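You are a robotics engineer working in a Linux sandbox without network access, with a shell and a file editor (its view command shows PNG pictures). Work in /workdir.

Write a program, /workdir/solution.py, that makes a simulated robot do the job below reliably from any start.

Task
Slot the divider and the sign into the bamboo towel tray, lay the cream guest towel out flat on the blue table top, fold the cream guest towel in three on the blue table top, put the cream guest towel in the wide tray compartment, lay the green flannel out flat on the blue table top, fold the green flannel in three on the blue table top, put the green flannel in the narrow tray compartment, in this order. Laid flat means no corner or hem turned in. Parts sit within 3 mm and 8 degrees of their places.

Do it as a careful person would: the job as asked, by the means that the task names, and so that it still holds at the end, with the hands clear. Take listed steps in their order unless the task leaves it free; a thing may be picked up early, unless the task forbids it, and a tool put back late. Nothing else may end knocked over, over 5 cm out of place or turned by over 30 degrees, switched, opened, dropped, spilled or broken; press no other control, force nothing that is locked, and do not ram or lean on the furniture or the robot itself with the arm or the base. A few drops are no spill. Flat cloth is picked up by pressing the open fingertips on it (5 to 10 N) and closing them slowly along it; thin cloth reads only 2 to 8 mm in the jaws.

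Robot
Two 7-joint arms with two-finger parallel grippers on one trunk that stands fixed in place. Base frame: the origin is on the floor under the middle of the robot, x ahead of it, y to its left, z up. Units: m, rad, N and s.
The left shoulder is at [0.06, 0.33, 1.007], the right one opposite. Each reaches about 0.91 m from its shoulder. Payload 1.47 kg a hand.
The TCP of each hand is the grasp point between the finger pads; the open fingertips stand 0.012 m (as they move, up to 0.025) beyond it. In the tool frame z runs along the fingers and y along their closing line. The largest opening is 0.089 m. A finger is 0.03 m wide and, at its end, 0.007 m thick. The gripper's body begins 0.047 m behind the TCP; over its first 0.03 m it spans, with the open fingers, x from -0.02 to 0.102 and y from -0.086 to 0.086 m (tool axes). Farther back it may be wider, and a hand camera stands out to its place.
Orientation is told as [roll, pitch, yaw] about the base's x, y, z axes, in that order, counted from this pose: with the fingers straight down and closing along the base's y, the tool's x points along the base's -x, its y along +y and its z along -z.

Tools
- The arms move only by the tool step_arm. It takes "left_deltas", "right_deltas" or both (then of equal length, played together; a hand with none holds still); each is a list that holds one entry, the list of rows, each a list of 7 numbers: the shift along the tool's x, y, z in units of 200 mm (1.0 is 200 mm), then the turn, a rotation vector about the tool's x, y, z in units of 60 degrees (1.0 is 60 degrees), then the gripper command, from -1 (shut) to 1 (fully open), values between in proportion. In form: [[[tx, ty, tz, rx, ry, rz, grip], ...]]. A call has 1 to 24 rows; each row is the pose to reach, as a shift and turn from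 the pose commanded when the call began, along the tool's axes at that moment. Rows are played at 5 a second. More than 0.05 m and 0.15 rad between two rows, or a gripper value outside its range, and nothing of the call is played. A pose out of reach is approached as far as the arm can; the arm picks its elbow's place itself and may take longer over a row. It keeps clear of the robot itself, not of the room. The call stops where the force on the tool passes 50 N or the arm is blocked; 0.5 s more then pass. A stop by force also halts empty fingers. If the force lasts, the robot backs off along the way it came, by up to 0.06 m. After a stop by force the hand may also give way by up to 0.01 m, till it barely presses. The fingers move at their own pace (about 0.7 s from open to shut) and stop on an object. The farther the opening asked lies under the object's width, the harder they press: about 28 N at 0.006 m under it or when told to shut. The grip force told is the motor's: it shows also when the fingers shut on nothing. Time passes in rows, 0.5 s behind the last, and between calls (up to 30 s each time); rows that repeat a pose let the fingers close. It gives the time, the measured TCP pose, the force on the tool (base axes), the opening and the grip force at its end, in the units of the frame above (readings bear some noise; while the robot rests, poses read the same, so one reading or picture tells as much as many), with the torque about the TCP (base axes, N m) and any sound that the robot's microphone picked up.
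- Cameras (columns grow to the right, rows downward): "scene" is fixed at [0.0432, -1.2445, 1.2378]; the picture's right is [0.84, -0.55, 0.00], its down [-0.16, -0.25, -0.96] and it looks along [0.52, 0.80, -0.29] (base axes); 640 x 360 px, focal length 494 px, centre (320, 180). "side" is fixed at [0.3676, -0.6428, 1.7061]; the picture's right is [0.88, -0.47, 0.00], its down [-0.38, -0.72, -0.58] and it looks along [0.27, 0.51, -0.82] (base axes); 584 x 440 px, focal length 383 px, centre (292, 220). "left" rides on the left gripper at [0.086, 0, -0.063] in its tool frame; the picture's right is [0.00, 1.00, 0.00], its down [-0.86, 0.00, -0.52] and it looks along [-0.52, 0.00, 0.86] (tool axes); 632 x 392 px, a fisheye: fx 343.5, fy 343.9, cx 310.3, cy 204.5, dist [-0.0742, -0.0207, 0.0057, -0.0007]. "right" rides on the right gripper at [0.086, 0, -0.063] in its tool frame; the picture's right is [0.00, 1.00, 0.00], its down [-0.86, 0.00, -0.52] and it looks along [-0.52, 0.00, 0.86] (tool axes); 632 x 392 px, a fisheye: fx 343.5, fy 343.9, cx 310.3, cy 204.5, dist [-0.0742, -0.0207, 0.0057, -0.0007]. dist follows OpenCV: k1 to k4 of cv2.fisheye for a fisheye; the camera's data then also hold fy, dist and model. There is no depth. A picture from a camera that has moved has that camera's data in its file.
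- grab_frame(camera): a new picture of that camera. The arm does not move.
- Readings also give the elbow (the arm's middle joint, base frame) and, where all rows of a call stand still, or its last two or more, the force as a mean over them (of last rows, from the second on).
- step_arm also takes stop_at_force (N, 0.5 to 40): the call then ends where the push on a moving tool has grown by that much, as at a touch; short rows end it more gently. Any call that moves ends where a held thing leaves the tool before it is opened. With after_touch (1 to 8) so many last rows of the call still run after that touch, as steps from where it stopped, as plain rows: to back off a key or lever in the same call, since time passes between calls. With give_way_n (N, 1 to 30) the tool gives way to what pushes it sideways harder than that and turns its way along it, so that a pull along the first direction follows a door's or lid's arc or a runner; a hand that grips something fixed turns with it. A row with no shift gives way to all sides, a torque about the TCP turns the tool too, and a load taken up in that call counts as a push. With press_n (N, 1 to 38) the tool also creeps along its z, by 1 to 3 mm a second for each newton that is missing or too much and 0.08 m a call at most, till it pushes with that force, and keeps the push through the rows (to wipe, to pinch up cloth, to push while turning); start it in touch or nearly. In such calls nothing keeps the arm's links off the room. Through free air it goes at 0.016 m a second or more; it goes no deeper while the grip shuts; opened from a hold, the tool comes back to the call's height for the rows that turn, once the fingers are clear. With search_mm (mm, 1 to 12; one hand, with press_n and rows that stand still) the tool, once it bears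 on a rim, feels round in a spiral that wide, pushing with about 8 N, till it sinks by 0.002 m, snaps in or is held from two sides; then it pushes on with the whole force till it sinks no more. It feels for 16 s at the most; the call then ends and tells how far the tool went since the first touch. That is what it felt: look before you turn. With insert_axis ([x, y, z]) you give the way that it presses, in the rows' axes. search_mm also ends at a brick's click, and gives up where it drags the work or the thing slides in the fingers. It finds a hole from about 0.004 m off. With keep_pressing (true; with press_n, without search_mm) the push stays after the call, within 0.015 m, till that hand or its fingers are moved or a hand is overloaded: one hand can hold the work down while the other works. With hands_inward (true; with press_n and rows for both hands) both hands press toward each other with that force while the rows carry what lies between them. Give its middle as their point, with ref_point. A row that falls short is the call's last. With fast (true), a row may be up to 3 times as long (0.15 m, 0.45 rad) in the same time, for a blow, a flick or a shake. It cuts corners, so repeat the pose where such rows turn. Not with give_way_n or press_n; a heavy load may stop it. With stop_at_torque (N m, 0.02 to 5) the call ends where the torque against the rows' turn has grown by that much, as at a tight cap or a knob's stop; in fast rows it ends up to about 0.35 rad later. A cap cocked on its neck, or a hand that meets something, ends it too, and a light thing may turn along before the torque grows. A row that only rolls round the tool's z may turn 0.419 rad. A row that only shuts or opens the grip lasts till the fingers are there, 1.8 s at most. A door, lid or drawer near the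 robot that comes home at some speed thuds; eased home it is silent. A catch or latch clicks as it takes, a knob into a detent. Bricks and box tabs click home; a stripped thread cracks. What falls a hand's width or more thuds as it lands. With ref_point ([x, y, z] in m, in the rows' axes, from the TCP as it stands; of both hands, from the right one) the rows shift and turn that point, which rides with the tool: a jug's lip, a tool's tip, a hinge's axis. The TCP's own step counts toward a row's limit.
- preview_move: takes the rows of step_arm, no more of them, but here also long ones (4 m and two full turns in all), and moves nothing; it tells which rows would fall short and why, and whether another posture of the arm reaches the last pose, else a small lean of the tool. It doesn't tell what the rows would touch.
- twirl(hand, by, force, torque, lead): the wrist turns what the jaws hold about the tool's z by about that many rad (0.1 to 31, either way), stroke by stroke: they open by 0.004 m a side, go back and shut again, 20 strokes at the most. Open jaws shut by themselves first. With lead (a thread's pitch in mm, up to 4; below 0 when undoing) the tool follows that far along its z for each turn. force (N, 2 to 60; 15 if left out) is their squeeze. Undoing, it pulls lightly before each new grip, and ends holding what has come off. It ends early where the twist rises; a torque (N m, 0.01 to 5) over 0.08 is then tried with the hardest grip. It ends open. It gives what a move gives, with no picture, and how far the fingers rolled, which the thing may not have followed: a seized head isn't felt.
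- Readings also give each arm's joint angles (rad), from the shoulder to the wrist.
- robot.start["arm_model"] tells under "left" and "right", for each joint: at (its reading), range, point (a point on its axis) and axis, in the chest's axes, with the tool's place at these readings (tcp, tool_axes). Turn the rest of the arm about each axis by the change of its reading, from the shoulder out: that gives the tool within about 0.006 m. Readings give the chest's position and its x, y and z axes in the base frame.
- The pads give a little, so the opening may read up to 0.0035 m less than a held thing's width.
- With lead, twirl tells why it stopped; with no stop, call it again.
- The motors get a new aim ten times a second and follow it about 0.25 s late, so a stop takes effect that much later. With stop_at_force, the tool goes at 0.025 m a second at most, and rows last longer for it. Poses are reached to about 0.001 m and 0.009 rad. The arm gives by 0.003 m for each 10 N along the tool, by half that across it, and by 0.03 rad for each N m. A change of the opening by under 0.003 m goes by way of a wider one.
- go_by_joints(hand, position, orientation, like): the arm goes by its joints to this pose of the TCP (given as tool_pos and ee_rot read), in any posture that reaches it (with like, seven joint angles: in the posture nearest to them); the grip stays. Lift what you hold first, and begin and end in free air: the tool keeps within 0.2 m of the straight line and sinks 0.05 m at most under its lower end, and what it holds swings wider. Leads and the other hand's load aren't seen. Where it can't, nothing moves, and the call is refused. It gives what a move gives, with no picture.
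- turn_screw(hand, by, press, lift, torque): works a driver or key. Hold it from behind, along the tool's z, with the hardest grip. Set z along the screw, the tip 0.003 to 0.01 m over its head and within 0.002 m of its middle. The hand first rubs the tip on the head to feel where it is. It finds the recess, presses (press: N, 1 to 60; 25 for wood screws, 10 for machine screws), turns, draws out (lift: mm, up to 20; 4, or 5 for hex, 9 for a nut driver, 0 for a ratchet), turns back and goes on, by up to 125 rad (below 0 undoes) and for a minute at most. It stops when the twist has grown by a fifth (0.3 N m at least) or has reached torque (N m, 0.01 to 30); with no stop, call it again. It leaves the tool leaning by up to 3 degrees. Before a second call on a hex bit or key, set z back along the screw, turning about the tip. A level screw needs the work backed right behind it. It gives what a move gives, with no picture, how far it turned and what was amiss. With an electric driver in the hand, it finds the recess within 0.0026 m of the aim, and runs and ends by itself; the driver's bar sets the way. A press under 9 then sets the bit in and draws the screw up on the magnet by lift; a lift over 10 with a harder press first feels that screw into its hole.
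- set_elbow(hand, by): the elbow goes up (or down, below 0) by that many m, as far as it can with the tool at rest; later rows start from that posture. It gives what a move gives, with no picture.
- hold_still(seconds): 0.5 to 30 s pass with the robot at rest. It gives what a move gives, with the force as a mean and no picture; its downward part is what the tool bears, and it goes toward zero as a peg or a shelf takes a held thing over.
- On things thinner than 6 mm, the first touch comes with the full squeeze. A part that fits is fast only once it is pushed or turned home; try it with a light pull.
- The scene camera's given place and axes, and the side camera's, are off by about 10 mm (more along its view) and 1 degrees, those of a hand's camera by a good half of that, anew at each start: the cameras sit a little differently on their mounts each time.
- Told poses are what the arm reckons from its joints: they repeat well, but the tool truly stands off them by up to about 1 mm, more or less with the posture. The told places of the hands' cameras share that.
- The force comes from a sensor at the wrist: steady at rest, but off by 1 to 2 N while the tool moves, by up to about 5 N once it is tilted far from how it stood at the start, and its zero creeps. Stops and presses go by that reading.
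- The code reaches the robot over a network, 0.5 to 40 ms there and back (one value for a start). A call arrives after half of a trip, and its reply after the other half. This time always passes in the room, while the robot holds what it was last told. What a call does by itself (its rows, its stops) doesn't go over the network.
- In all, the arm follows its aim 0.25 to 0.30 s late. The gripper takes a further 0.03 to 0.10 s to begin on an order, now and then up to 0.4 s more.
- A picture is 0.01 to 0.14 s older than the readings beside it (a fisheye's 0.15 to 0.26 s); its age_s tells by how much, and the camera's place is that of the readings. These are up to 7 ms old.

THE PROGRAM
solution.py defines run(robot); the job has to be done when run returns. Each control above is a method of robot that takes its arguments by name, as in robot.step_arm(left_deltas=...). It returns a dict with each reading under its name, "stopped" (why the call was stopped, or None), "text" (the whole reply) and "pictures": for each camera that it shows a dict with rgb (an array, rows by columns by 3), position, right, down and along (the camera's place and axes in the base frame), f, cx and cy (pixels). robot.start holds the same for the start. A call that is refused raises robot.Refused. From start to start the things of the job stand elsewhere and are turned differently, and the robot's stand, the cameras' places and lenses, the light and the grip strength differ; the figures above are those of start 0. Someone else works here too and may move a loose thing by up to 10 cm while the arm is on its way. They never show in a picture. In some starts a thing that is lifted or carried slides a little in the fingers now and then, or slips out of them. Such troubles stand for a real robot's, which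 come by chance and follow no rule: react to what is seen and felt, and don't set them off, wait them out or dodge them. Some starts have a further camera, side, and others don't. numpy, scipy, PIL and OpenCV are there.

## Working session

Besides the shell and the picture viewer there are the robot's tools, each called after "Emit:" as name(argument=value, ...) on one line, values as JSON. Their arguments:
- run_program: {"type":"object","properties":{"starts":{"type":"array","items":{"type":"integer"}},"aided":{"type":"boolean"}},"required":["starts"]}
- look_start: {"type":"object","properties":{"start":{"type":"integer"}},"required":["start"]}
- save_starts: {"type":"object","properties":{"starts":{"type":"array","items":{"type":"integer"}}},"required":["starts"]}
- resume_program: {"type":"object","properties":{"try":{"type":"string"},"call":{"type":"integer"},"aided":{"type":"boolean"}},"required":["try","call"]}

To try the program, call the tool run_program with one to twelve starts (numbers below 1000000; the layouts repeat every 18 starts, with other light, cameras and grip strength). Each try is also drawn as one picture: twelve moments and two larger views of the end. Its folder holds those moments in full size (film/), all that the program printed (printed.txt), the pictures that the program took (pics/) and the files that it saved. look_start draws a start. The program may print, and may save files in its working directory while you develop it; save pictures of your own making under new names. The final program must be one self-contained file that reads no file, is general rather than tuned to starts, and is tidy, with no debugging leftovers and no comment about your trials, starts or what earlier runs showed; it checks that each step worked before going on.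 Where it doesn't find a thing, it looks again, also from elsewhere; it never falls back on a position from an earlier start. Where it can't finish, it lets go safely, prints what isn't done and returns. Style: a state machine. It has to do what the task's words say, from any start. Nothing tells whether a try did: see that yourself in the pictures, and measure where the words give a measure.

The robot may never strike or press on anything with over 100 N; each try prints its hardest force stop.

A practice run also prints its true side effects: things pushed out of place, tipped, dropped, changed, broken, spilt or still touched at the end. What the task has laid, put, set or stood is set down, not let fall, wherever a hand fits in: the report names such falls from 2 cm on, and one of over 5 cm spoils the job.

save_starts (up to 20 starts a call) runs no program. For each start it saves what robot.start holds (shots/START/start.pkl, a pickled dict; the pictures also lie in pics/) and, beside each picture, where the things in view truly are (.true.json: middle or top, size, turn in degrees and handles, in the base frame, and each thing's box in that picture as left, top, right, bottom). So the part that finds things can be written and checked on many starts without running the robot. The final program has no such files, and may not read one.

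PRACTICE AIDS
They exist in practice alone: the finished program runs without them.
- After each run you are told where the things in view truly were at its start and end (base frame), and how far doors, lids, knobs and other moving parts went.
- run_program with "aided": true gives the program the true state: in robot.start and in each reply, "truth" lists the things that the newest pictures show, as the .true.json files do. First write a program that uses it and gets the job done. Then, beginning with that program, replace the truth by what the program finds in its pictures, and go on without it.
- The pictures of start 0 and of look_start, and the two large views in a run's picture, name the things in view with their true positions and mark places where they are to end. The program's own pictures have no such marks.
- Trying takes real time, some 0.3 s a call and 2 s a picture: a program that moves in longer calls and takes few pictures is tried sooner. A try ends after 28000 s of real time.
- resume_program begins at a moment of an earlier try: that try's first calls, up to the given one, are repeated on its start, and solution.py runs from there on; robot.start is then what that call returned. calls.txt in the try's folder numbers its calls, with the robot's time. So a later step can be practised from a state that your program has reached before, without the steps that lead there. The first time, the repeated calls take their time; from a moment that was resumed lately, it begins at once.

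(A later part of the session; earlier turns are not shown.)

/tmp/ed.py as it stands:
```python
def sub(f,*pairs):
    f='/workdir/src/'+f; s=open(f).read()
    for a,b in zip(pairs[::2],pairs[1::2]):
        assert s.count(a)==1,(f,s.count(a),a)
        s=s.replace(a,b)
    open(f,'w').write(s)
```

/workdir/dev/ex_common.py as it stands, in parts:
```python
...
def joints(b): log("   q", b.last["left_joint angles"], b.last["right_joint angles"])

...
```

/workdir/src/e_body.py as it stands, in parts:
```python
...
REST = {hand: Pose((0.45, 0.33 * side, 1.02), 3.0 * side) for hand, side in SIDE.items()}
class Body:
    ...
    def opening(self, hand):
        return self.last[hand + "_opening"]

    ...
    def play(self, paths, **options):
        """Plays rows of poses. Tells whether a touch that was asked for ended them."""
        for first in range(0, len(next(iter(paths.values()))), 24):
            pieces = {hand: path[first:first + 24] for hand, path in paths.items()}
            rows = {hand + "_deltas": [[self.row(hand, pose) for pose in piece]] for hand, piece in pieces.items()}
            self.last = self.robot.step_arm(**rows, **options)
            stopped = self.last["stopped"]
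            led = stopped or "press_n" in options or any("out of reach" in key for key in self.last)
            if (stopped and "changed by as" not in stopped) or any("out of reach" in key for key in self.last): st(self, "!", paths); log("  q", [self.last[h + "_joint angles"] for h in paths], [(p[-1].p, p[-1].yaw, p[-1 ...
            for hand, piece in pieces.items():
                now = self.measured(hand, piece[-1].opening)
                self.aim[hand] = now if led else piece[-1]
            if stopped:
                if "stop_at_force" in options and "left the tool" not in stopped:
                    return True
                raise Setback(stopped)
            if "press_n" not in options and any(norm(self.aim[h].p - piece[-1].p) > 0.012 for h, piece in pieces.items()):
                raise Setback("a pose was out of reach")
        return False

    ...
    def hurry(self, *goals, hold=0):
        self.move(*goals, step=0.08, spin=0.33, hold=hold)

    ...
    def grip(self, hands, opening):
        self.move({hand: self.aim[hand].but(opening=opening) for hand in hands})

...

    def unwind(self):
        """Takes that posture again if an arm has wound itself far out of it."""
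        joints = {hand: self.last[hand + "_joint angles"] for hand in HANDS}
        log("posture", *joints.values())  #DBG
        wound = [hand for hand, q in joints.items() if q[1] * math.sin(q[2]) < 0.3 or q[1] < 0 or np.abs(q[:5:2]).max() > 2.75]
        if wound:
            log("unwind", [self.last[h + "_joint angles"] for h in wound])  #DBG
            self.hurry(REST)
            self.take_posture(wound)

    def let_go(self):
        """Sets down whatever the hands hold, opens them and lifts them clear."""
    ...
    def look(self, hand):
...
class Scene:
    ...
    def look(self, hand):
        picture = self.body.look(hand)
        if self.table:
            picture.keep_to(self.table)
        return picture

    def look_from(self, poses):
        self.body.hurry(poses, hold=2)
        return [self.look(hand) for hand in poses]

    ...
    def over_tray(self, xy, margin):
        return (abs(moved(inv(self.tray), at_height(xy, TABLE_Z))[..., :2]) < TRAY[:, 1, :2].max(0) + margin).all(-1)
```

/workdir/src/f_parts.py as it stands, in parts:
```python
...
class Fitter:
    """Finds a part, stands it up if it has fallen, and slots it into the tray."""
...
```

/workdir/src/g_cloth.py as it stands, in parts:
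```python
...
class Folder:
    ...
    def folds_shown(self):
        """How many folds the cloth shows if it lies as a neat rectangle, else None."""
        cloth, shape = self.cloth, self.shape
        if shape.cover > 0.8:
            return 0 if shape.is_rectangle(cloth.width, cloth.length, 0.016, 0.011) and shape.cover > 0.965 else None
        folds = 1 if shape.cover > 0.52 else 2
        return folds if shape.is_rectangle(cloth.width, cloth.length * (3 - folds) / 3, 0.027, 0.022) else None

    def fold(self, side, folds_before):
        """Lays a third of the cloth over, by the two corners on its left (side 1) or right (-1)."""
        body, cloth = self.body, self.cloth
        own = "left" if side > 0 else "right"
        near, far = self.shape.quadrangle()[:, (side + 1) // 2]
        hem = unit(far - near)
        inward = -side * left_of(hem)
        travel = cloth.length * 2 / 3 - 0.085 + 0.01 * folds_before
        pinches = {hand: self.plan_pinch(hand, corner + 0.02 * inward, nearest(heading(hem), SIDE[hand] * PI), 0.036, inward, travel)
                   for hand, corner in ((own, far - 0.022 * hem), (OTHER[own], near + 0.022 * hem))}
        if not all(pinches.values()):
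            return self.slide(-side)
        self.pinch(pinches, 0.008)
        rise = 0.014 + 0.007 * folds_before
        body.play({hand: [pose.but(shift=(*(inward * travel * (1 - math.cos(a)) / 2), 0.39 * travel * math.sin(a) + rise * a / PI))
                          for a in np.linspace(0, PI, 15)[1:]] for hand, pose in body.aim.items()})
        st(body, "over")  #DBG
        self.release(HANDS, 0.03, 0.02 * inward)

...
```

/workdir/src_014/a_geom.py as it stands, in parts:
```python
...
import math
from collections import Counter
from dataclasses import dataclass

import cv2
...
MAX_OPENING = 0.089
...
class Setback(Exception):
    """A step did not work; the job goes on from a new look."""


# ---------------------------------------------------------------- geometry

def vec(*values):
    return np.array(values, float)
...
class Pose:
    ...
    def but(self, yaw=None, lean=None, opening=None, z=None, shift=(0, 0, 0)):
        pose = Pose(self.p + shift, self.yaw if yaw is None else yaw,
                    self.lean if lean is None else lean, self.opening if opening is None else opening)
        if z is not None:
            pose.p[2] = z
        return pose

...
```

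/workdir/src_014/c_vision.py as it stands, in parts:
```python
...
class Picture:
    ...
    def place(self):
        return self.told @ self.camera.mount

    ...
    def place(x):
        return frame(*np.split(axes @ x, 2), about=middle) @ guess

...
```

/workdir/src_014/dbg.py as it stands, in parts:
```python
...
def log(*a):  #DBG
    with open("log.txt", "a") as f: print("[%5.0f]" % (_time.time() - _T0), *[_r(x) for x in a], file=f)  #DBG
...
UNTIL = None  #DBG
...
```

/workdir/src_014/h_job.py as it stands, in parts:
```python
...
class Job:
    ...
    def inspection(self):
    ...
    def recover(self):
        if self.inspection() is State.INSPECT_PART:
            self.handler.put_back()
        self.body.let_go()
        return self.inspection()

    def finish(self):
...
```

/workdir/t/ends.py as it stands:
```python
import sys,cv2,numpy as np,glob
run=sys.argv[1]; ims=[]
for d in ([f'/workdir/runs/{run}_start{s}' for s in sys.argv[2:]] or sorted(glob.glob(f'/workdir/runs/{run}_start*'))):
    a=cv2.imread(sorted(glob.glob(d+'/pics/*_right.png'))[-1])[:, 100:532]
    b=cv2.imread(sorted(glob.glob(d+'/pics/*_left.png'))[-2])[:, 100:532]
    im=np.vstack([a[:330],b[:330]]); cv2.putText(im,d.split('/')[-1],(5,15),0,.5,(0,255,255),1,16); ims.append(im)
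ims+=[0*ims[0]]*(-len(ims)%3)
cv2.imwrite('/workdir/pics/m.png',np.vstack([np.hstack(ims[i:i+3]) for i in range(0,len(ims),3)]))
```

```bash
cd /workdir; for s in 23 33; do echo == $s; grep -E '^.{8}!|  q|posture|STATE' runs/015_start$s/log.txt | grep -B7 -A5 -m1 'out of reach' | cut -c9-420; done; python3 t/ends.py 015 19 20 31 32 34 35
```

```text
== 23
  q [[-1.011, 0.731, 1.119, 1.73, -0.726, 1.15, 0.332]] [[[0.6142, -0.5017, 0.91], -3.1424, [0.0, 0.0]]]
STATE RECOVER divider t=66.2
STATE INSPECT_PART divider t=67.9
posture [-0.642, 0.602, 1.272, 1.131, -0.433, 1.363, 0.44] [-0.89, 0.641, 1.286, 1.054, -0.421, 1.482, 0.168]
posture [-2.15, -0.696, 2.4, 1.176, 0.665, 1.108, 0.243] [-1.059, 0.672, 1.225, 1.484, -0.417, 1.178, 0.127]
STATE SLOT_IN divider t=80.7
STATE INSPECT_PART divider t=110.4
! t=114.8  ['l', [0.6073, -0.2539, 1.0175], [0.2, 0.2, 0.2], 0.0888] ['r', [0.6148, -0.6535, 1.0169], [-0.4, 0.1, -0.2], 0.0888] {'right hand out of reach, approached as far as the arm can': 'row 3 (row 3: joint 1 at its end (1 is at the shoulder); short by 0.028 m and 0.035 rad)'}
  q [[-2.054, -0.859, 2.59, 0.969, 0.644, 0.827, 0.524], [-3.06, -1.038, 1.58, 1.204, 1.426, 1.817, -1.089]] [[[0.6071, -0.2539, 1.0189], 3.1416, [0.369, -0.4959]], [[0.6419, -0.6528, 1.0192], -3.1416, [0.2493, 0.2075]]]
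STATE RECOVER divider t=114.8
STATE INSPECT_PART divider t=116.4
! t=117.8  ['l', [0.4951, -0.3074, 1.01], [0.2, 0.0, 0.1], 0.0888] ['r', [0.4584, -0.6618, 1.0055], [0.0, 0.1, -0.2], 0.0888] {'left hand out of reach, approached as far as the arm can': 'row 3 (row 3: the arm would meet the other arm; short by 0.043 m and 0.07 rad)'}
  q [[-1.679, -0.815, 2.398, 1.155, 0.405, 0.77, 0.843], [-2.779, -0.906, 1.351, 1.913, 1.388, 1.782, -1.567]] [[[0.4558, -0.3259, 1.0058], 3.1416, [0.5186, -0.2929]], [[0.4594, -0.662, 1.0053], -3.1416, [0.5086, 0.2432]]]
== 33
STATE SLOT_IN divider t=43.3
STATE INSPECT_PART divider t=78.8
posture [-1.861, -0.799, 2.662, 1.035, 0.487, 0.789, 0.796] [-1.559, 1.049, 1.503, 1.077, -0.763, 1.66, -0.412]
STATE INSPECT_PART sign t=88.7
posture [-0.895, 0.496, 1.539, 1.878, -0.492, 0.963, 0.782] [-1.487, 0.606, 1.808, 2.025, -0.489, 1.025, 0.494]
STATE SLOT_IN sign t=92.3
STATE INSPECT_PART sign t=114.4
! t=119.4  ['l', [0.6054, -0.26, 1.0189], [0.2, 0.7, 0.0], 0.0888] ['r', [0.6226, -0.6618, 1.015], [0.2, 0.5, -0.4], 0.0888] {'right hand out of reach, approached as far as the arm can': 'row 3 (row 3: joint 1 at its end (1 is at the shoulder); short by 0.016 m and 0.017 rad)'}
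  q [[-2.063, -0.826, 2.658, 1.031, 0.616, 0.733, 0.524], [-3.058, -1.028, 1.611, 1.201, 1.403, 1.749, -1.089]] [[[0.6061, -0.259, 1.019], 3.1416, [0.3916, -0.5333]], [[0.6374, -0.6609, 1.0163], -3.1416, [0.2865, 0.1693]]]
STATE RECOVER sign t=119.4
STATE INSPECT_PART sign t=121.7
! t=122.9  ['l', [0.4834, -0.3177, 1.0071], [0.1, 0.6, -0.4], 0.0888] ['r', [0.4653, -0.6821, 1.0039], [0.0, 0.8, -0.2], 0.0888] {'left hand out of reach, approached as far as the arm can': 'row 3 (row 3: the arm would meet the other arm; short by 0.026 m and 0.035 rad)'}
  q [[-1.646, -0.813, 2.4, 1.183, 0.382, 0.719, 0.876], [-2.861, -0.871, 1.431, 1.836, 1.374, 1.751, -1.552]] [[[0.4585, -0.3303, 1.0065], 3.1416, [0.5284, -0.341]], [[0.4657, -0.6821, 1.0053], -3.1416, [0.5086, 0.2432]]]
```

View /workdir/pics/m.png

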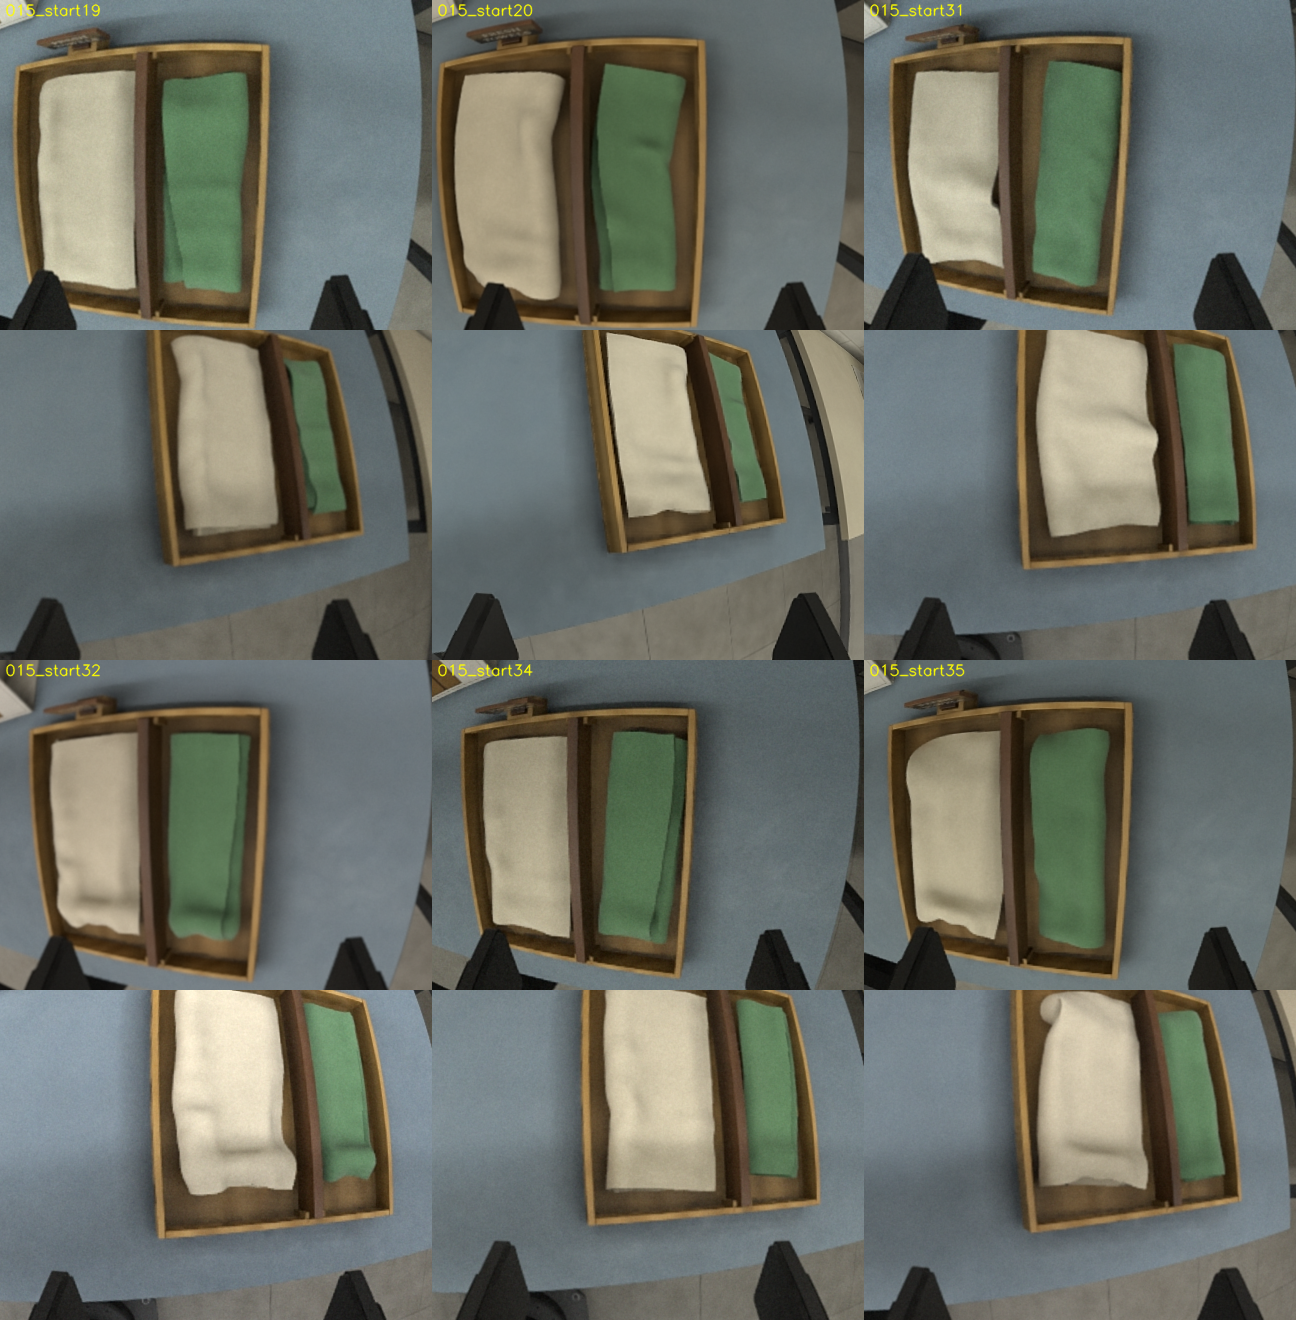

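```bash
cd /workdir && cat > t/brief.py <<'E'
import sys,re,glob
run=sys.argv[1]
for d in ([f'/workdir/runs/{run}_start{s}' for s in sys.argv[2:]] or sorted(glob.glob(f'/workdir/runs/{run}_start*'))):
    out=[]; obs=''; un=0; pecks=0
    for l in open(d+'/log.txt'):
        l=l[8:].strip(); w=l.split()
        if w[0]=='OBS': obs='%s:%.2f'%(w[1],float(w[2]))+('/'+w[5].strip('[,') if len(w)>6 else '')
        elif w[0]=='STATE':
            k={'DRAG_OUT':'D','SPREAD':'S','FOLD':'F','STOW':'W','SLOT_IN':'slot','BRING':'bring','STAND_UP':'stand','MAKE_ROOM':'room','CHECK_ALL':'chk'}.get(w[1])
            if k: out.append(k+('(%s)'%obs.replace('0.','.') if len(k)==1 else ''))
        elif w[0]=='SETBACK': out.append('!'+l[8:].replace('stopped in ','')[:32]+'!')
        elif w[0]=='miss': out.append('m%d'%round(1000*float(w[1])))
        elif w[0]=='taut': out.append('t%d'%round(100*float(w[2])))
        elif w[0]=='stowed': out.append('in%.2f,%s |'%(float(w[1]),w[2]))
        elif w[0]=='unwind': un+=1
        elif w[0]=='peck': pecks+=1
        elif w[0]=='!' and 'out of reach' in l: out.append('OOR')
    print(d.split('/')[-1],'unw',un,'pecks',pecks,' '.join(out))
E
python3 t/brief.py 015 19 20 22 25 27 28 31 32 34 35; python3 - <<'E'
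import glob,re,numpy as np
D=[]
for f in glob.glob('/workdir/runs/015*/log.txt'):
    for l in open(f):
        if 'drift' in l: D.append([float(x) for x in re.findall(r'-?\d+\.\d+(?:e-?\d+)?',l[8:])])
D=np.array(D); np.set_printoptions(suppress=True,linewidth=200); print(np.percentile(abs(D),[50,90,99,100],axis=0))
E
```

```text
015_start19 unw 10 pecks 2 slot slot room room D(3:.22/.23) S(4:.37/.38) t46 S(5:.45/.46) t36 S(6:.84/.85) t24 S(7:.91/.92) t39 F(8:.99/1.0) F(9:.66/.67) W(10:.34/.36) m-6 in1.05,0.0001 | D(12:.31/.32) S(13:.58/.58) t24 S(14:.80/.8) t23 F(15:1.01/1.0) F(16:.66/.67) W(17:.34/.36) m-13 m1 in1.06,0.0 | chk in1.04,0.0 | in1.03,0.0 |
015_start20 unw 9 pecks 5 slot slot room room D(3:.22/.22) S(4:.37/.37) t44 S(5:.42/.43) t36 S(6:.84/.84) t25 S(7:.96/.96) t40 F(8:.99/1.0) F(9:.65/.63) W(10:.31/.31) m-12 m1 in1.01,0.0004 | D(12:.31/.33) S(13:.44/.46) !a pinch missed the green flannel! S(14:.43/.45) t25 S(15:.75/.75) t23 F(16:1.00/1.0) F(17:.66/.67) W(18:.31/.33) m-32 m6 in1.00,0.0 | chk in1.02,0.0003 | in1.00,0.0 |
015_start22 unw 6 pecks 1 slot bring slot room room D(3:.22/.23) S(4:.44/.45) t39 S(5:.89/.89) t40 F(6:1.00/.99) F(7:.66/.67) W(8:.32/.32) m17 m2 in1.03,0.0 | D(10:.26/.28) S(11:.52/.52) !a pinch missed the green flannel! S(12:.51/.53) t23 S(13:.97/.97) t23 F(14:1.01/1.0) F(15:.67/.68) W(16:.32/.35) m-11 in1.03,0.0 | chk in1.06,0.0 | in1.03,0.0 |
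015_start25 unw 13 pecks 1 slot slot !row 18 (right hand): the held th! slot room room D(3:.22/.23) S(4:.37/.38) !row 13 (right hand): the held th! D(5:.22/.23) S(6:.35/.35) t41 S(7:.55/.55) t26 S(8:.65/.66) t19 D(9:.40/.42) S(10:.37/.37) t40 S(11:.96/.97) t40 F(12:1.01/1.0) F(13:.66/.67) W(14:.32/.34) m-3 in1.05,0.0 | D(16:.25/.27) S(17:.56/.57) t25 F(18:1.00/1.0) F(19:.66/.67) W(20:.36/.37) m4 in1.06,0.0 | chk in1.05,0.0 | in1.07,0.0 |
015_start27 unw 10 pecks 1 slot slot room room D(3:.23/.23) S(4:.42/.42) t39 S(5:.84/.84) !a pinch missed the cream guest t! S(6:.85/.86) t25 S(7:.95/.95) t39 F(8:.99/.98) F(9:.66/.67) W(10:.33/.34) m-11 in1.06,0.0 | D(12:.34/.35) !a pinch missed the green flannel! D(13:.35/.36) S(14:.54/.55) t26 S(15:.78/.78) t24 F(16:1.01/1.0) F(17:.71/.7) W(18:.36/.38) m13 m0 in1.12,0.0 | chk in1.05,0.0 | in1.10,0.0 |
015_start28 unw 7 pecks 1 bring slot bring slot room room D(3:.22/.22) S(4:.40/.4) t35 S(5:.85/.86) t39 F(6:.99/1.0) F(7:.67/.68) W(8:.32/.33) m-2 in1.06,0.0 | D(10:.26/.29) !a pinch missed the green flannel! D(11:.27/.3) S(12:.38/.39) t26 S(13:.38/.4) t19 S(14:.70/.72) t25 F(15:1.00/1.0) F(16:.65/.67) W(17:.34/.37) m7 in1.06,0.0 | chk in1.06,0.0 | in1.06,0.0 |
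015_start31 unw 7 pecks 13 slot bring slot room room D(3:.23/.24) S(4:.51/.52) t39 S(5:.63/.64) t38 S(6:.65/.67) t39 S(7:.67/.68) t38 S(8:.92/.93) t39 F(9:1.00/1.0) F(10:.64/.65) W(11:.31/.33) m24 m-3 in1.05,0.0 | D(13:.23/.25) S(14:.54/.55) t17 S(15:.85/.85) t23 F(16:1.00/1.0) F(17:.66/.66) W(18:.28/.32) m-9 in1.03,0.0 | chk in1.04,0.0 | in1.05,0.0 |
015_start32 unw 6 pecks 2 slot bring slot room room D(3:.22/.23) S(4:.40/.41) t35 S(5:.86/.88) t24 S(6:.83/.84) t24 S(7:.86/.87) t39 F(8:.98/.99) !row 3 (right hand): the held thi! S(9:.97/1.0) t37 F(10:.97/.98) F(11:.64/.64) W(12:.32/.33) m2 in1.01,0.0 | D(14:.29/.32) S(15:.55/.57) t25 S(16:.66/.67) t23 F(17:1.00/1.0) F(18:.65/.67) W(19:.35/.37) m4 in0.99,0.0 | chk in1.01,0.0 | in0.98,0.0 |
015_start34 unw 5 pecks 1 slot bring slot room room D(3:.22/.22) S(4:.42/.42) t26 S(5:.67/.67) t24 S(6:.87/.87) t39 F(7:.98/.98) F(8:.67/.67) W(9:.34/.35) m-3 in1.04,0.0 | D(11:.43/.45) S(12:.49/.5) t28 S(13:.78/.78) t24 F(14:1.01/1.0) F(15:.67/.67) W(16:.35/.36) m-10 in1.04,0.0 | chk in1.03,0.0 | in1.07,0.0 |
015_start35 unw 12 pecks 2 slot slot room room D(3:.21/.23) S(4:.38/.39) t32 S(5:.74/.75) t33 S(6:.84/.85) t25 S(7:.91/.93) t39 F(8:.99/1.0) F(9:.64/.65) D(10:.27/.29) D(11:.20/.21) S(12:.23/.24) t25 S(13:.26/.27) t26 S(14:.51/.52) t24 S(15:.90/.92) t39 F(16:.98/.99) F(17:.65/.67) W(18:.34/.35) m-8 in1.02,0.0 | D(20:.31/.33) S(21:.60/.6) t26 S(22:.77/.77) t23 F(23:.99/1.0) F(24:.65/.66) W(25:.29/.33) m-6 in1.08,0.0 | chk in1.04,0.0 | in1.07,0.0 |
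[[0.0004   0.0004   0.0006   0.0022   0.0024   0.0023   0.0006   0.0006   0.0003  ]
 [0.0013   0.0013   0.0032   0.0053   0.006    0.0059   0.0011   0.0012   0.0006  ]
 [0.003    0.0026   0.0052   0.008274 0.009748 0.010274 0.0028   0.0016   0.001474]
 [0.0049   0.004    0.0068   0.0142   0.0122   0.0149   0.0035   0.0044   0.0024  ]]
```

```bash
cd /workdir && cat > t/pick.py <<'E'
import sys,cv2,numpy as np
run=sys.argv[1]; ims=[]
for a in sys.argv[2:]:
    s,os_=a.split(':')
    for o in os_.split(','):
        im=cv2.imread(f'/workdir/runs/{run}_start{s}/o{int(o):02d}.jpg')[30:-30,30:-30].copy(); cv2.putText(im,f'{s}:{o}',(5,15),0,.5,(0,255,255),1,16); ims.append(im)
ims+=[0*ims[0]]*(-len(ims)%4)
cv2.imwrite('/workdir/pics/m.png',np.vstack([np.hstack(ims[i:i+4]) for i in range(0,len(ims),4)]))
E
python3 t/pick.py 015 27:8,17 32:8,9,10 34:7 35:9,10,16,25 31:18 22:13; for a in 27:8 32:8 32:9 32:10 34:7 35:16 35:10 22:13 25:11 20:7; do grep -A1 "OBS ${a#*:} " runs/015_start${a%:*}/log.txt | cut -c9-220 | sed 's/, /,/g; s/\b0\././g'; done
```

```text
OBS 8 .9949 [.5541,.0029] [.98,.749,[[.687,.213,.743],[.412,.209,.743],[.412,-.202,.743],[.684,-.205,.743]]]
rect [.2778,.2778] [.4152,.4191] .0045 [.0003,.0007,.0068,.0064] .9949
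OBS 8 .9786 [.5596,.0294] [.99,.749,[[.417,-.177,.743],[.691,-.178,.745],[.688,.238,.744],[.415,.236,.743]]]
rect [.2756,.2746] [.4127,.4158] -.0027 [.001,.0004,.0051,.0073] .9786
OBS 9 .9744 [.5585,.0305] [1.0,.753,[[.412,-.165,.743],[.683,-.18,.744],[.69,.235,.744],[.414,.234,.743]]]
rect [.279,.2787] [.4017,.4156] -.0246 [.0021,.0008,.0106,.008] .9744
OBS 10 .9674 [.5563,.0251] [.98,.75,[[.413,-.177,.743],[.677,-.187,.745],[.69,.229,.744],[.417,.232,.743]]]
rect [.272,.2789] [.4049,.4152] -.0337 [.0019,.0008,.0078,.0093] .9674
OBS 7 .9841 [.5572,.0419] [.98,.748,[[.686,.25,.747],[.414,.248,.743],[.415,-.162,.743],[.69,-.166,.743]]]
rect [.2753,.2734] [.4161,.4195] .0083 [.002,.0011,.0052,.0074] .9841
OBS 16 .9808 [.447,.0013] [.99,.749,[[.31,-.21,.743],[.582,-.201,.743],[.572,.215,.743],[.3,.201,.743]]]
rect [.2784,.2717] [.4146,.4172] .0317 [.0008,.0043,.0062,.0061] .9808
OBS 10 .2675 [.4436,-.0073] [.29,.784,[[.308,.028,.758],[.576,.013,.757],[.575,-.022,.761],[.303,-.052,.784]]]
rect [.2851,.2889] [.1111,.1055] -.0476 [.0014,.0019,.0007,.0038] .2675
OBS 13 .9696 [.5119,-.0077] [.97,.756,[[.666,.094,.749],[.407,.138,.751],[.353,-.113,.745],[.576,-.108,.743]]]
rect [.2693,.2687] [.2598,.267] -.1826 [.0075,.0026,.0397,.0054] .9696
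OBS 11 .9624 [.4162,.0146] [.97,.75,[[.541,-.198,.744],[.275,-.19,.744],[.275,.215,.75],[.55,.221,.743]]]
rect [.2678,.2789] [.4056,.4151] -.007 [.0043,.0013,.0095,.007] .9624
OBS 7 .9646 [.6117,-.0067] [.96,.764,[[.411,.132,.743],[.41,-.14,.744],[.814,-.145,.743],[.803,.131,.747]]]
rect [.4066,.3953] [.2814,.2804] -.0193 [.0031,.0046,.0051,.001] .9646
```

View /workdir/pics/m.png

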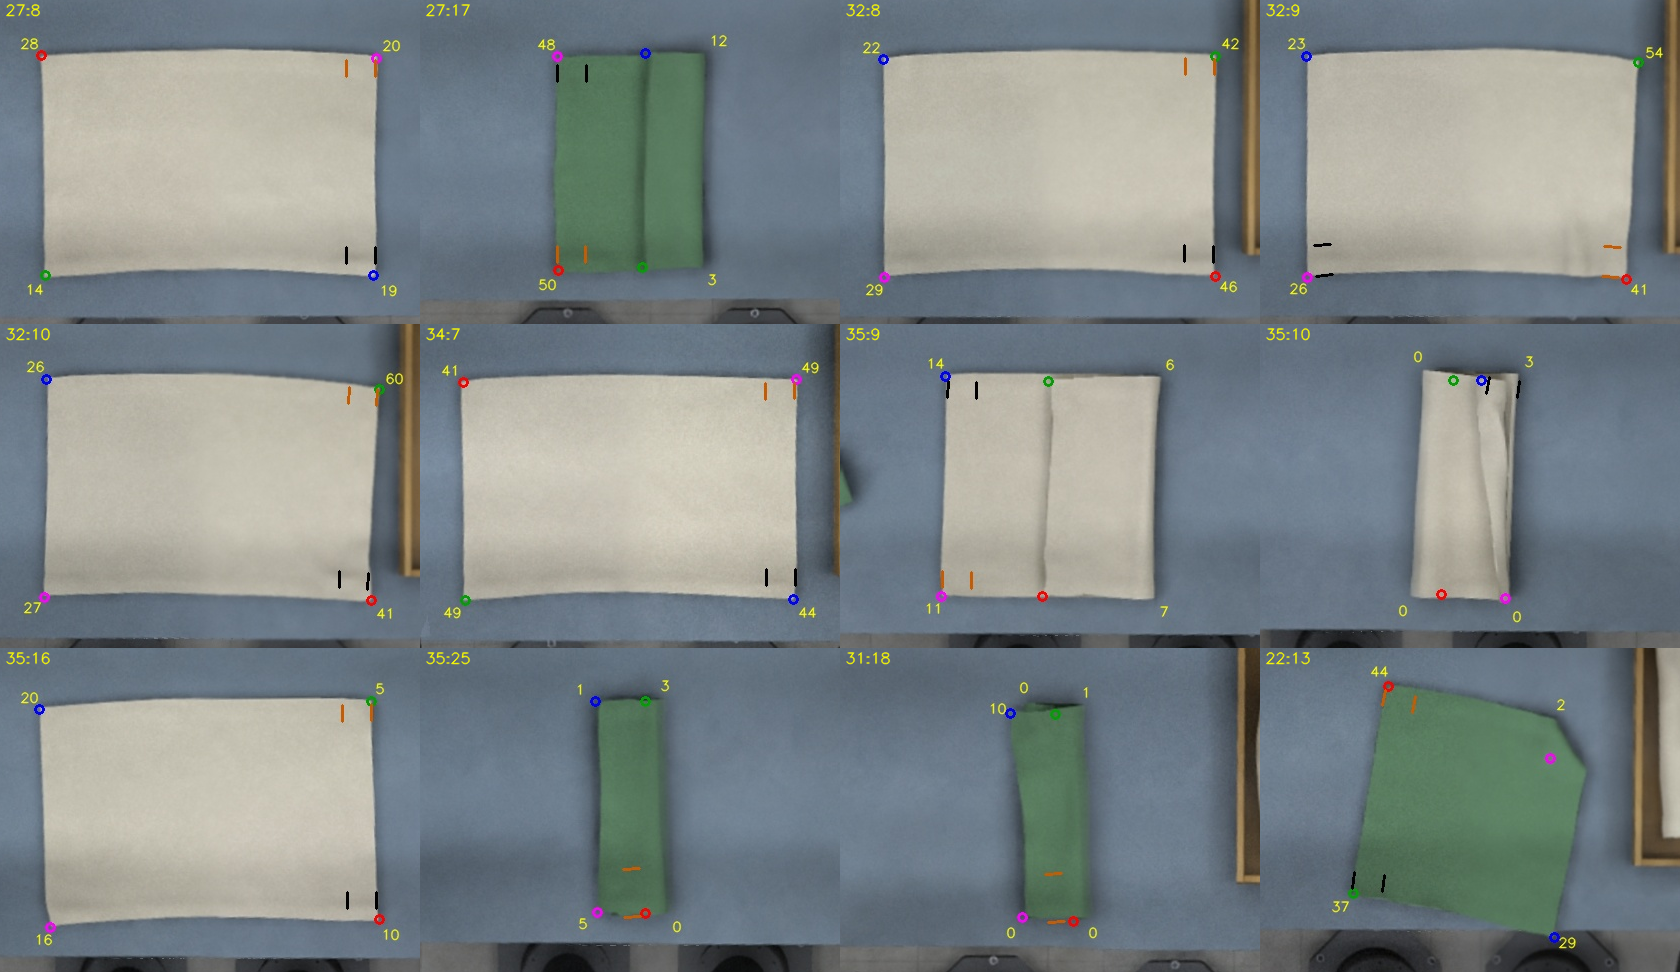

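```bash
cd /workdir && cat > t/folds.py <<'E'
import sys,re,glob,numpy as np
np.set_printoptions(suppress=True,linewidth=200,precision=0)
num=lambda l:[float(x) for x in re.findall(r'-?\d+\.?\d*(?:e-?\d+)?',l)]
R={'towel':[],'flannel':[]}
for run in sys.argv[1:]:
  for d in sorted(glob.glob(f'/workdir/runs/{run}_start*')):
    O=[]
    for l in open(d+'/log.txt'):
        l=l[8:]
        if l.startswith('OBS'): n=num(l); O.append(dict(i=int(n[0]),cover=n[1],c=np.reshape(n[6:18],(4,3)) if len(n)>=18 else None,act=None,pin=None))
        elif l.startswith('rect'): O[-1]['w']=num(l)[2:4]
        elif l.startswith('pinch') and O: O[-1]['pin']=[float(x) for x in re.findall(r'\], (0\.\d+)\]',l)]
        elif l.startswith('STATE FOLD'): O[-1]['act']='towel' if 'towel' in l else 'flannel'
    for i,a in enumerate(O[:-2]):
        if a['act'] and a['cover']>.9 and O[i+1]['cover']<.8 and O[i+1]['act'] and a['c'] is not None:
            b=O[i+1]; c=next(o for o in O[i+2:] if o['cover']<.6 or not o['act'])
            mv=abs(b['c'][:,1]-a['c'][:,1]); f=mv>.05; o=np.argsort(a['c'][:,0]); f1=[k for k in o if f[k]]; f2=[k for k in o if not f[k]]
            if len(f1)!=2: print('odd',d,a['i']); continue
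            row=np.r_[b['w'],abs(b['c'][f1,1]-b['c'][f2,1]),mv[f2],c['w'],abs(c['c'][f1,1]-c['c'][f2,1]),a['pin'],O[O.index(c)-1]['pin']]*1000
            R[a['act']].append(row)
            if len(sys.argv)<=3: print(d[-11:],a['act'][0],a['i'],row)
print('w1 near,far | hem1-edge | edge moved | w2 | hem1-hem2 | pinch1 far,near | pinch2')
for k,v in R.items(): print(k,len(v),'\n',np.median(v,0),'\n',np.min(v,0),'\n',np.max(v,0))
E
python3 t/folds.py 014 015 | sed 's/\. */ /g' | sort -k2,2 -s
```

```text
flannel 16 
 [172 169 78 80 0 1 66 70 57 57 4 4 4 6 ] 
towel 17 
 [175 175 86 92 10 11 92 90 62 64 6 6 7 6 ] 
 [185 188 110 110 16 19 96 95 70 72 8 9 8 8 ]
 [264 265 118 125 1 0 111 106 80 35 5 4 4 6 ] 
 [271 274 137 141 5 7 131 133 115 114 6 6 6 6 ] 
 [282 285 149 152 14 16 139 144 124 121 8 8 7 8 ]
/014_start0 f 14 [174 175 87 98 2 1 87 93 57 61 6 6 7 6 ]
014_start11 f 12 [174 177 85 100 12 7 91 91 64 66 7 6 7 6 ]
014_start12 f 12 [175 176 89 99 16 8 88 90 67 58 7 6 8 6 ]
/014_start3 f 13 [174 173 78 86 16 18 92 93 59 60 5 6 6 6 ]
/014_start6 f 13 [174 178 83 95 12 9 96 95 61 64 8 6 7 6 ]
/014_start8 f 13 [185 182 110 104 1 2 93 92 70 71 8 9 8 7 ]
015_start19 f 15 [174 174 86 99 8 1 94 84 59 72 6 4 5 6 ]
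015_start20 f 16 [175 174 92 86 0 17 90 72 60 60 6 7 7 8 ]
015_start22 f 14 [177 176 101 102 5 7 88 83 61 65 6 6 7 6 ]
015_start25 f 18 [174 174 84 85 3 14 95 87 61 57 7 6 6 6 ]
015_start27 f 16 [183 188 105 110 4 7 92 94 69 67 7 6 7 6 ]
015_start28 f 15 [172 170 90 84 13 17 95 85 64 63 6 5 7 8 ]
015_start31 f 16 [175 170 86 80 15 19 66 82 64 57 7 4 4 7 ]
015_start32 f 17 [176 169 89 88 14 13 95 90 64 65 6 6 6 6 ]
015_start34 f 14 [176 175 86 90 1 16 92 92 62 67 4 5 6 6 ]
015_start35 f 23 [172 169 83 83 14 19 81 70 60 62 6 7 4 6 ]
w1 near,far | hem1-edge | edge moved | w2 | hem1-hem2 | pinch1 far,near | pinch2
/014_start0 t 7 [269 267 129 131 7 0 127 122 106 102 6 4 4 6 ]
014_start11 t 6 [282 281 149 150 1 5 135 133 124 116 6 6 6 6 ]
014_start12 t 5 [274 272 142 142 4 6 131 134 117 115 6 6 6 6 ]
/014_start3 t 6 [276 285 140 152 6 7 127 136 115 118 6 6 6 6 ]
/014_start6 t 6 [273 269 135 125 5 3 128 128 113 104 6 6 7 6 ]
/014_start8 t 6 [271 272 140 140 4 8 131 136 118 114 7 8 5 8 ]
015_start19 t 8 [275 274 145 145 3 8 139 144 117 121 6 6 6 6 ]
015_start20 t 8 [264 272 126 127 2 3 129 124 110 108 7 7 6 7 ]
015_start22 t 6 [271 277 137 142 8 8 131 130 109 111 6 7 7 6 ]
015_start25 t 12 [270 274 137 140 5 10 131 134 112 114 6 4 6 6 ]
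015_start27 t 8 [272 276 140 145 2 16 131 138 116 117 6 6 4 6 ]
015_start28 t 6 [276 277 143 150 4 8 130 129 120 115 7 7 6 7 ]
015_start31 t 9 [264 267 126 132 3 2 124 125 105 112 8 8 7 7 ]
015_start32 t 10 [264 268 118 135 14 3 133 133 100 111 6 6 7 6 ]
015_start34 t 7 [277 281 143 144 6 6 136 141 117 117 5 5 4 6 ]
015_start35 t 8 [266 265 126 128 5 11 111 106 80 35 8 6 4 7 ]
015_start35 t 16 [270 274 135 141 7 9 138 139 116 118 7 7 6 8 ]
```

```bash
cd /workdir && for s in 20 22 27 28 32; do grep -E 'OBS|pinch|SETB' runs/015_start$s/log.txt | grep -B2 -A1 SETB | grep -v SETB | cut -c9-170 | sed 's/, /,/g; s/\b0\././g'; done; python3 t/pick.py 015 20:13 22:11 27:5,12 28:10 31:5,6,7
```

```text
OBS 13 .4378 [.5957,.0439] [.46,.777,[[.626,.202,.746],[.632,.083,.758],[.58,-.157,.743],[.525,.09,.743]]]
pinch t=427.1  ['l',[.5602,.1055,.7721],[-2.0,-.6,7.0],.0086] ['r',[.5953,-.1135,.7751],[-1.2,-.9,7.0],.0] 
OBS 14 .4307 [.6053,.0452] [.45,.773,[[.642,.202,.746],[.642,.082,.76],[.586,-.155,.743],[.539,.095,.743]]]
OBS 11 .5172 [.5493,.0126] [.52,.779,[[.58,.18,.749],[.639,.059,.743],[.58,-.155,.743],[.475,.059,.743]]]
pinch t=363.7  ['l',[.5989,.0627,.7694],[1.3,-.4,5.7],.0] ['r',[.5809,-.1123,.7683],[-1.8,-1.1,7.5],.0074] 
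OBS 12 .5143 [.5462,.021] [.53,.778,[[.572,.185,.749],[.632,.067,.743],[.595,-.136,.743],[.466,.057,.743]]]
OBS 5 .8434 [.5337,.0237] [.84,.764,[[.688,.199,.743],[.413,.206,.743],[.397,-.204,.743],[.536,-.015,.751]]]
pinch t=214.2  ['l',[.448,.1897,.769],[-.5,-.7,2.1],.0] ['r',[.4326,-.1908,.7678],[-1.5,.6,6.7],.0043] 
OBS 6 .8512 [.5341,.0229] [.86,.764,[[.688,.199,.743],[.411,.206,.743],[.402,-.206,.743],[.536,-.015,.751]]]

OBS 12 .339 [.5366,.527] [.35,.792,[[.584,.44,.743],[.491,.434,.743],[.456,.485,.746],[.623,.531,.754]]]
pinch t=369.1  ['l',[.4863,.5099,.7701],[-.3,-1.0,1.3],.0] 
OBS 13 .3458 [.5374,.5247] [.36,.792,[[.584,.44,.743],[.48,.435,.743],[.455,.485,.746],[.624,.531,.755]]]
OBS 10 .2577 [.5315,.6293] [.29,.79,[[.586,.542,.743],[.531,.526,.781],[.497,.555,.748],[.616,.665,.754]]]
pinch t=364.4  ['l',[.5093,.5957,.7685],[-1.3,-1.3,6.6],.0] 
OBS 11 .2714 [.5369,.6403] [.3,.794,[[.599,.554,.743],[.538,.534,.773],[.509,.563,.745],[.619,.677,.753]]]
OBS 8 .9786 [.5596,.0294] [.99,.749,[[.417,-.177,.743],[.691,-.178,.745],[.688,.238,.744],[.415,.236,.743]]]
pinch t=335.4  ['r',[.6768,-.1401,.7688],[-.8,-2.3,7.2],.0056] ['l',[.4437,-.1414,.7686],[.7,-1.3,6.3],.0065] 
OBS 9 .9744 [.5585,.0305] [1.0,.753,[[.412,-.165,.743],[.683,-.18,.744],[.69,.235,.744],[.414,.234,.743]]]Traceback (most recent call last):
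  File "/workdir/t/pick.py", line 8, in <module>
    cv2.imwrite('/workdir/pics/m.png',np.vstack([np.hstack(ims[i:i+4]) for i in range(0,len(ims),4)]))
                                      ~~~~~~~~~^^^^^^^^^^^^^^^^^^^^^^^^^^^^^^^^^^^^^^^^^^^^^^^^^^^^^^
    return _nx.concatenate(arrs, 0, dtype=dtype, casting=casting)
           ~~~~~~~~~~~~~~~^^^^^^^^^^^^^^^^^^^^^^^^^^^^^^^^^^^^^^^
ValueError: all the input array dimensions except for the concatenation axis must match exactly, but along dimension 1, the array at index 0 has size 1680 and the array at index 1 has size 1681
```

View /workdir/pics/m.png

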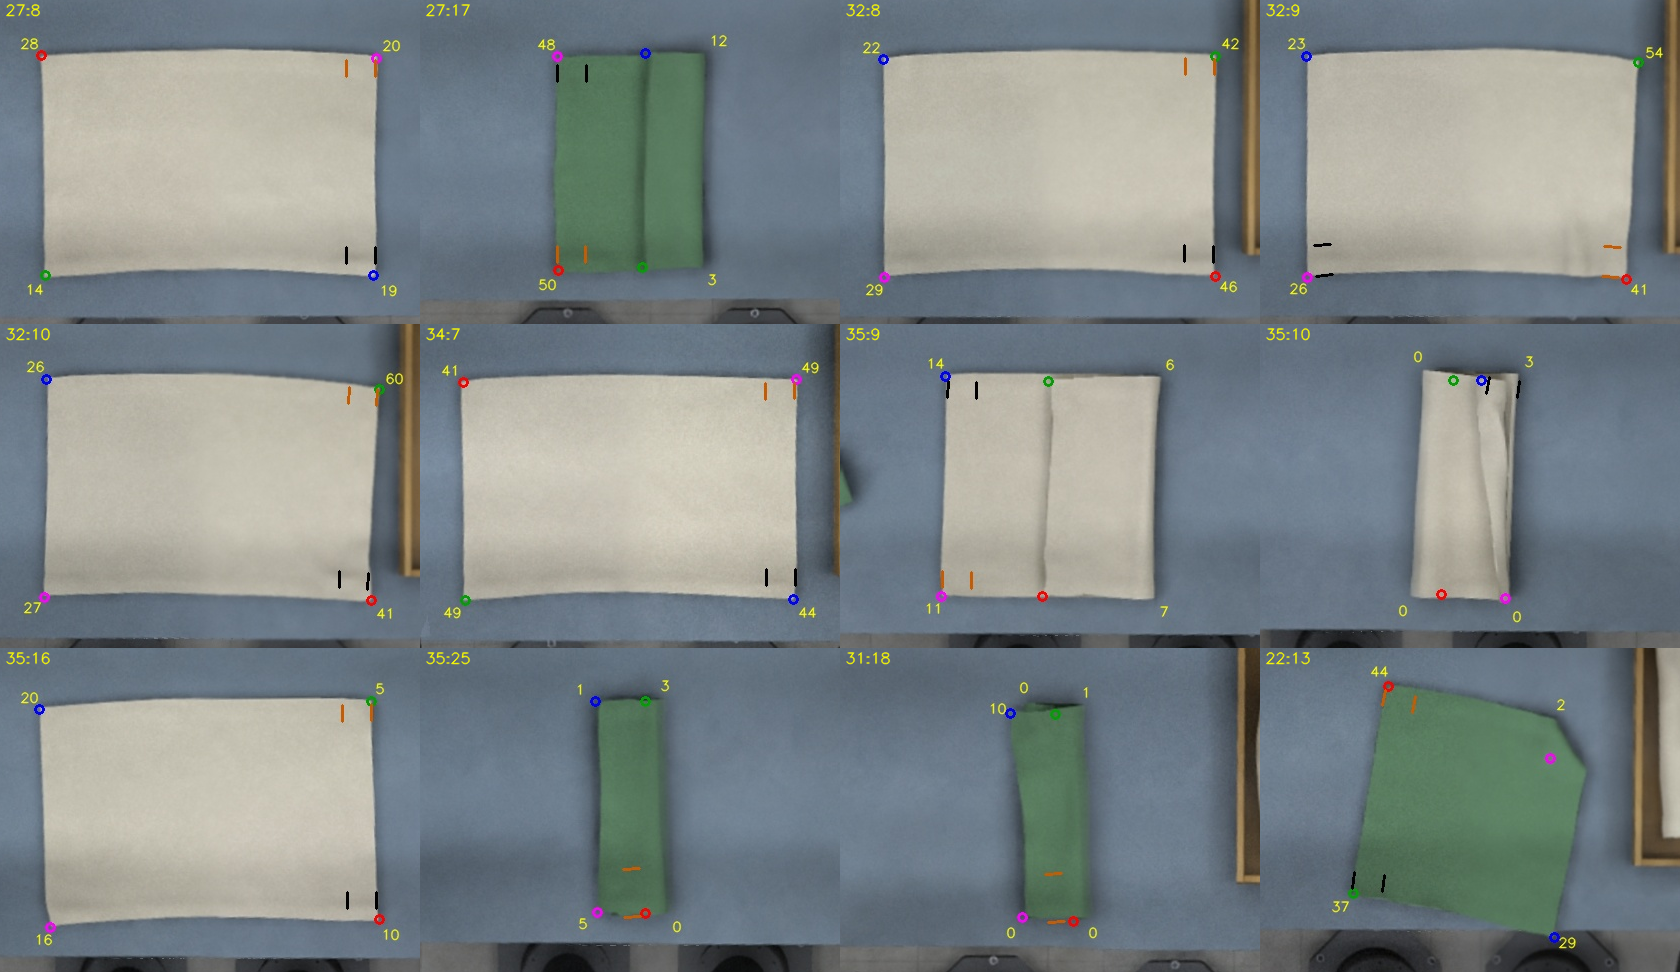

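```bash
cd /workdir && sed -i 's/\[30:-30,30:-30\]/[30:354,30:450]/' t/pick.py && python3 - <<'E'
import sys; sys.path.insert(0,'t')
from ed import sub
sub('a_geom.py','from collections import Counter\n','from collections import Counter\nfrom contextlib import suppress\n',
'''    """A step did not work; the job goes on from a new look."""
''','''    """A step did not work; the job goes on from a new look."""


class ShortFall(Setback):
    """A hand did not get as far as it was sent."""
''')
sub('e_body.py','raise Setback("a pose was out of reach")','raise ShortFall("a pose was out of reach")',
'''    def unwind(self):
        """Takes that posture again if an arm has wound itself far out of it."""
''','''    def unwind(self, always=False):
        """Takes that posture again if an arm has wound itself far out of it."""
''',
'''        wound = [hand for hand, q in joints.items() if q[1] * math.sin(q[2]) < 0.3 or q[1] < 0 or np.abs(q[:5:2]).max() > 2.75]
''','''        wound = [hand for hand, q in joints.items() if always or max(q[1], 0) * math.sin(q[2]) < 0.3 or np.abs(q[:5:2]).max() > 2.75]
''',
'''            self.hurry(REST)
''','''            with suppress(ShortFall):
                self.hurry(REST)
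''',
'''        self.body.hurry(poses, hold=2)
''','''        with suppress(ShortFall):
            self.body.hurry(poses, hold=2)
''')
sub('h_job.py','''        self.body.let_go()
        return self.inspection()
''','''        with suppress(ShortFall):
            self.body.let_go()
        self.body.unwind(always=True)
        return self.inspection()
''')
sub('g_cloth.py','- 0.085 + 0.01 * folds_before','- 0.091 + 0.013 * folds_before','0.027, 0.022)','0.022, 0.022)')
E
cat > x/drop_parts.py <<'E'
LIMIT = 520; UNTIL = "MAKE_ROOM"
import os
_rng = np.random.default_rng(int.from_bytes(os.urandom(4), "little")); _dropped = set(); _carry = Fitter.carry
def _c(self, hand, place):
    if self.part.name in _dropped or not self.scene.over_tray(place[:2, 3], 0.03): return _carry(self, hand, place)
    _dropped.add(self.part.name); body = self.body; play = body.play
    def p(paths, **o):
        path = paths[hand]; far = [i for i, q in enumerate(path) if norm(q.p[:2] - path[-1].p[:2]) < 0.33][0]
        k = int(_rng.integers(max(2, far - 1), len(path) - 1)); op = min(MAX_OPENING, body.opening(hand) + 0.008)
        body.play = play
        play({hand: path[:k] + [q.but(opening=op) for q in path[k:k + 3]]}); body.grip([hand], op)
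        log("DROP", self.part.name, k, len(path), path[k].p)
        raise Setback("dropped for practice")
    body.play = p
    _carry(self, hand, place)
Fitter.carry = _c
E
./mk.sh x/drop_parts.py; grep -h -B3 'STATE STOW' runs/01[45]_*/log.txt | grep rect | awk '{print $4,$5}' | tr -d '[],' | tr ' ' '\n' | sort -n | sed -n '1p;$p'
```

```text
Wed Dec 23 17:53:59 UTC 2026
0.2674
0.2914
```

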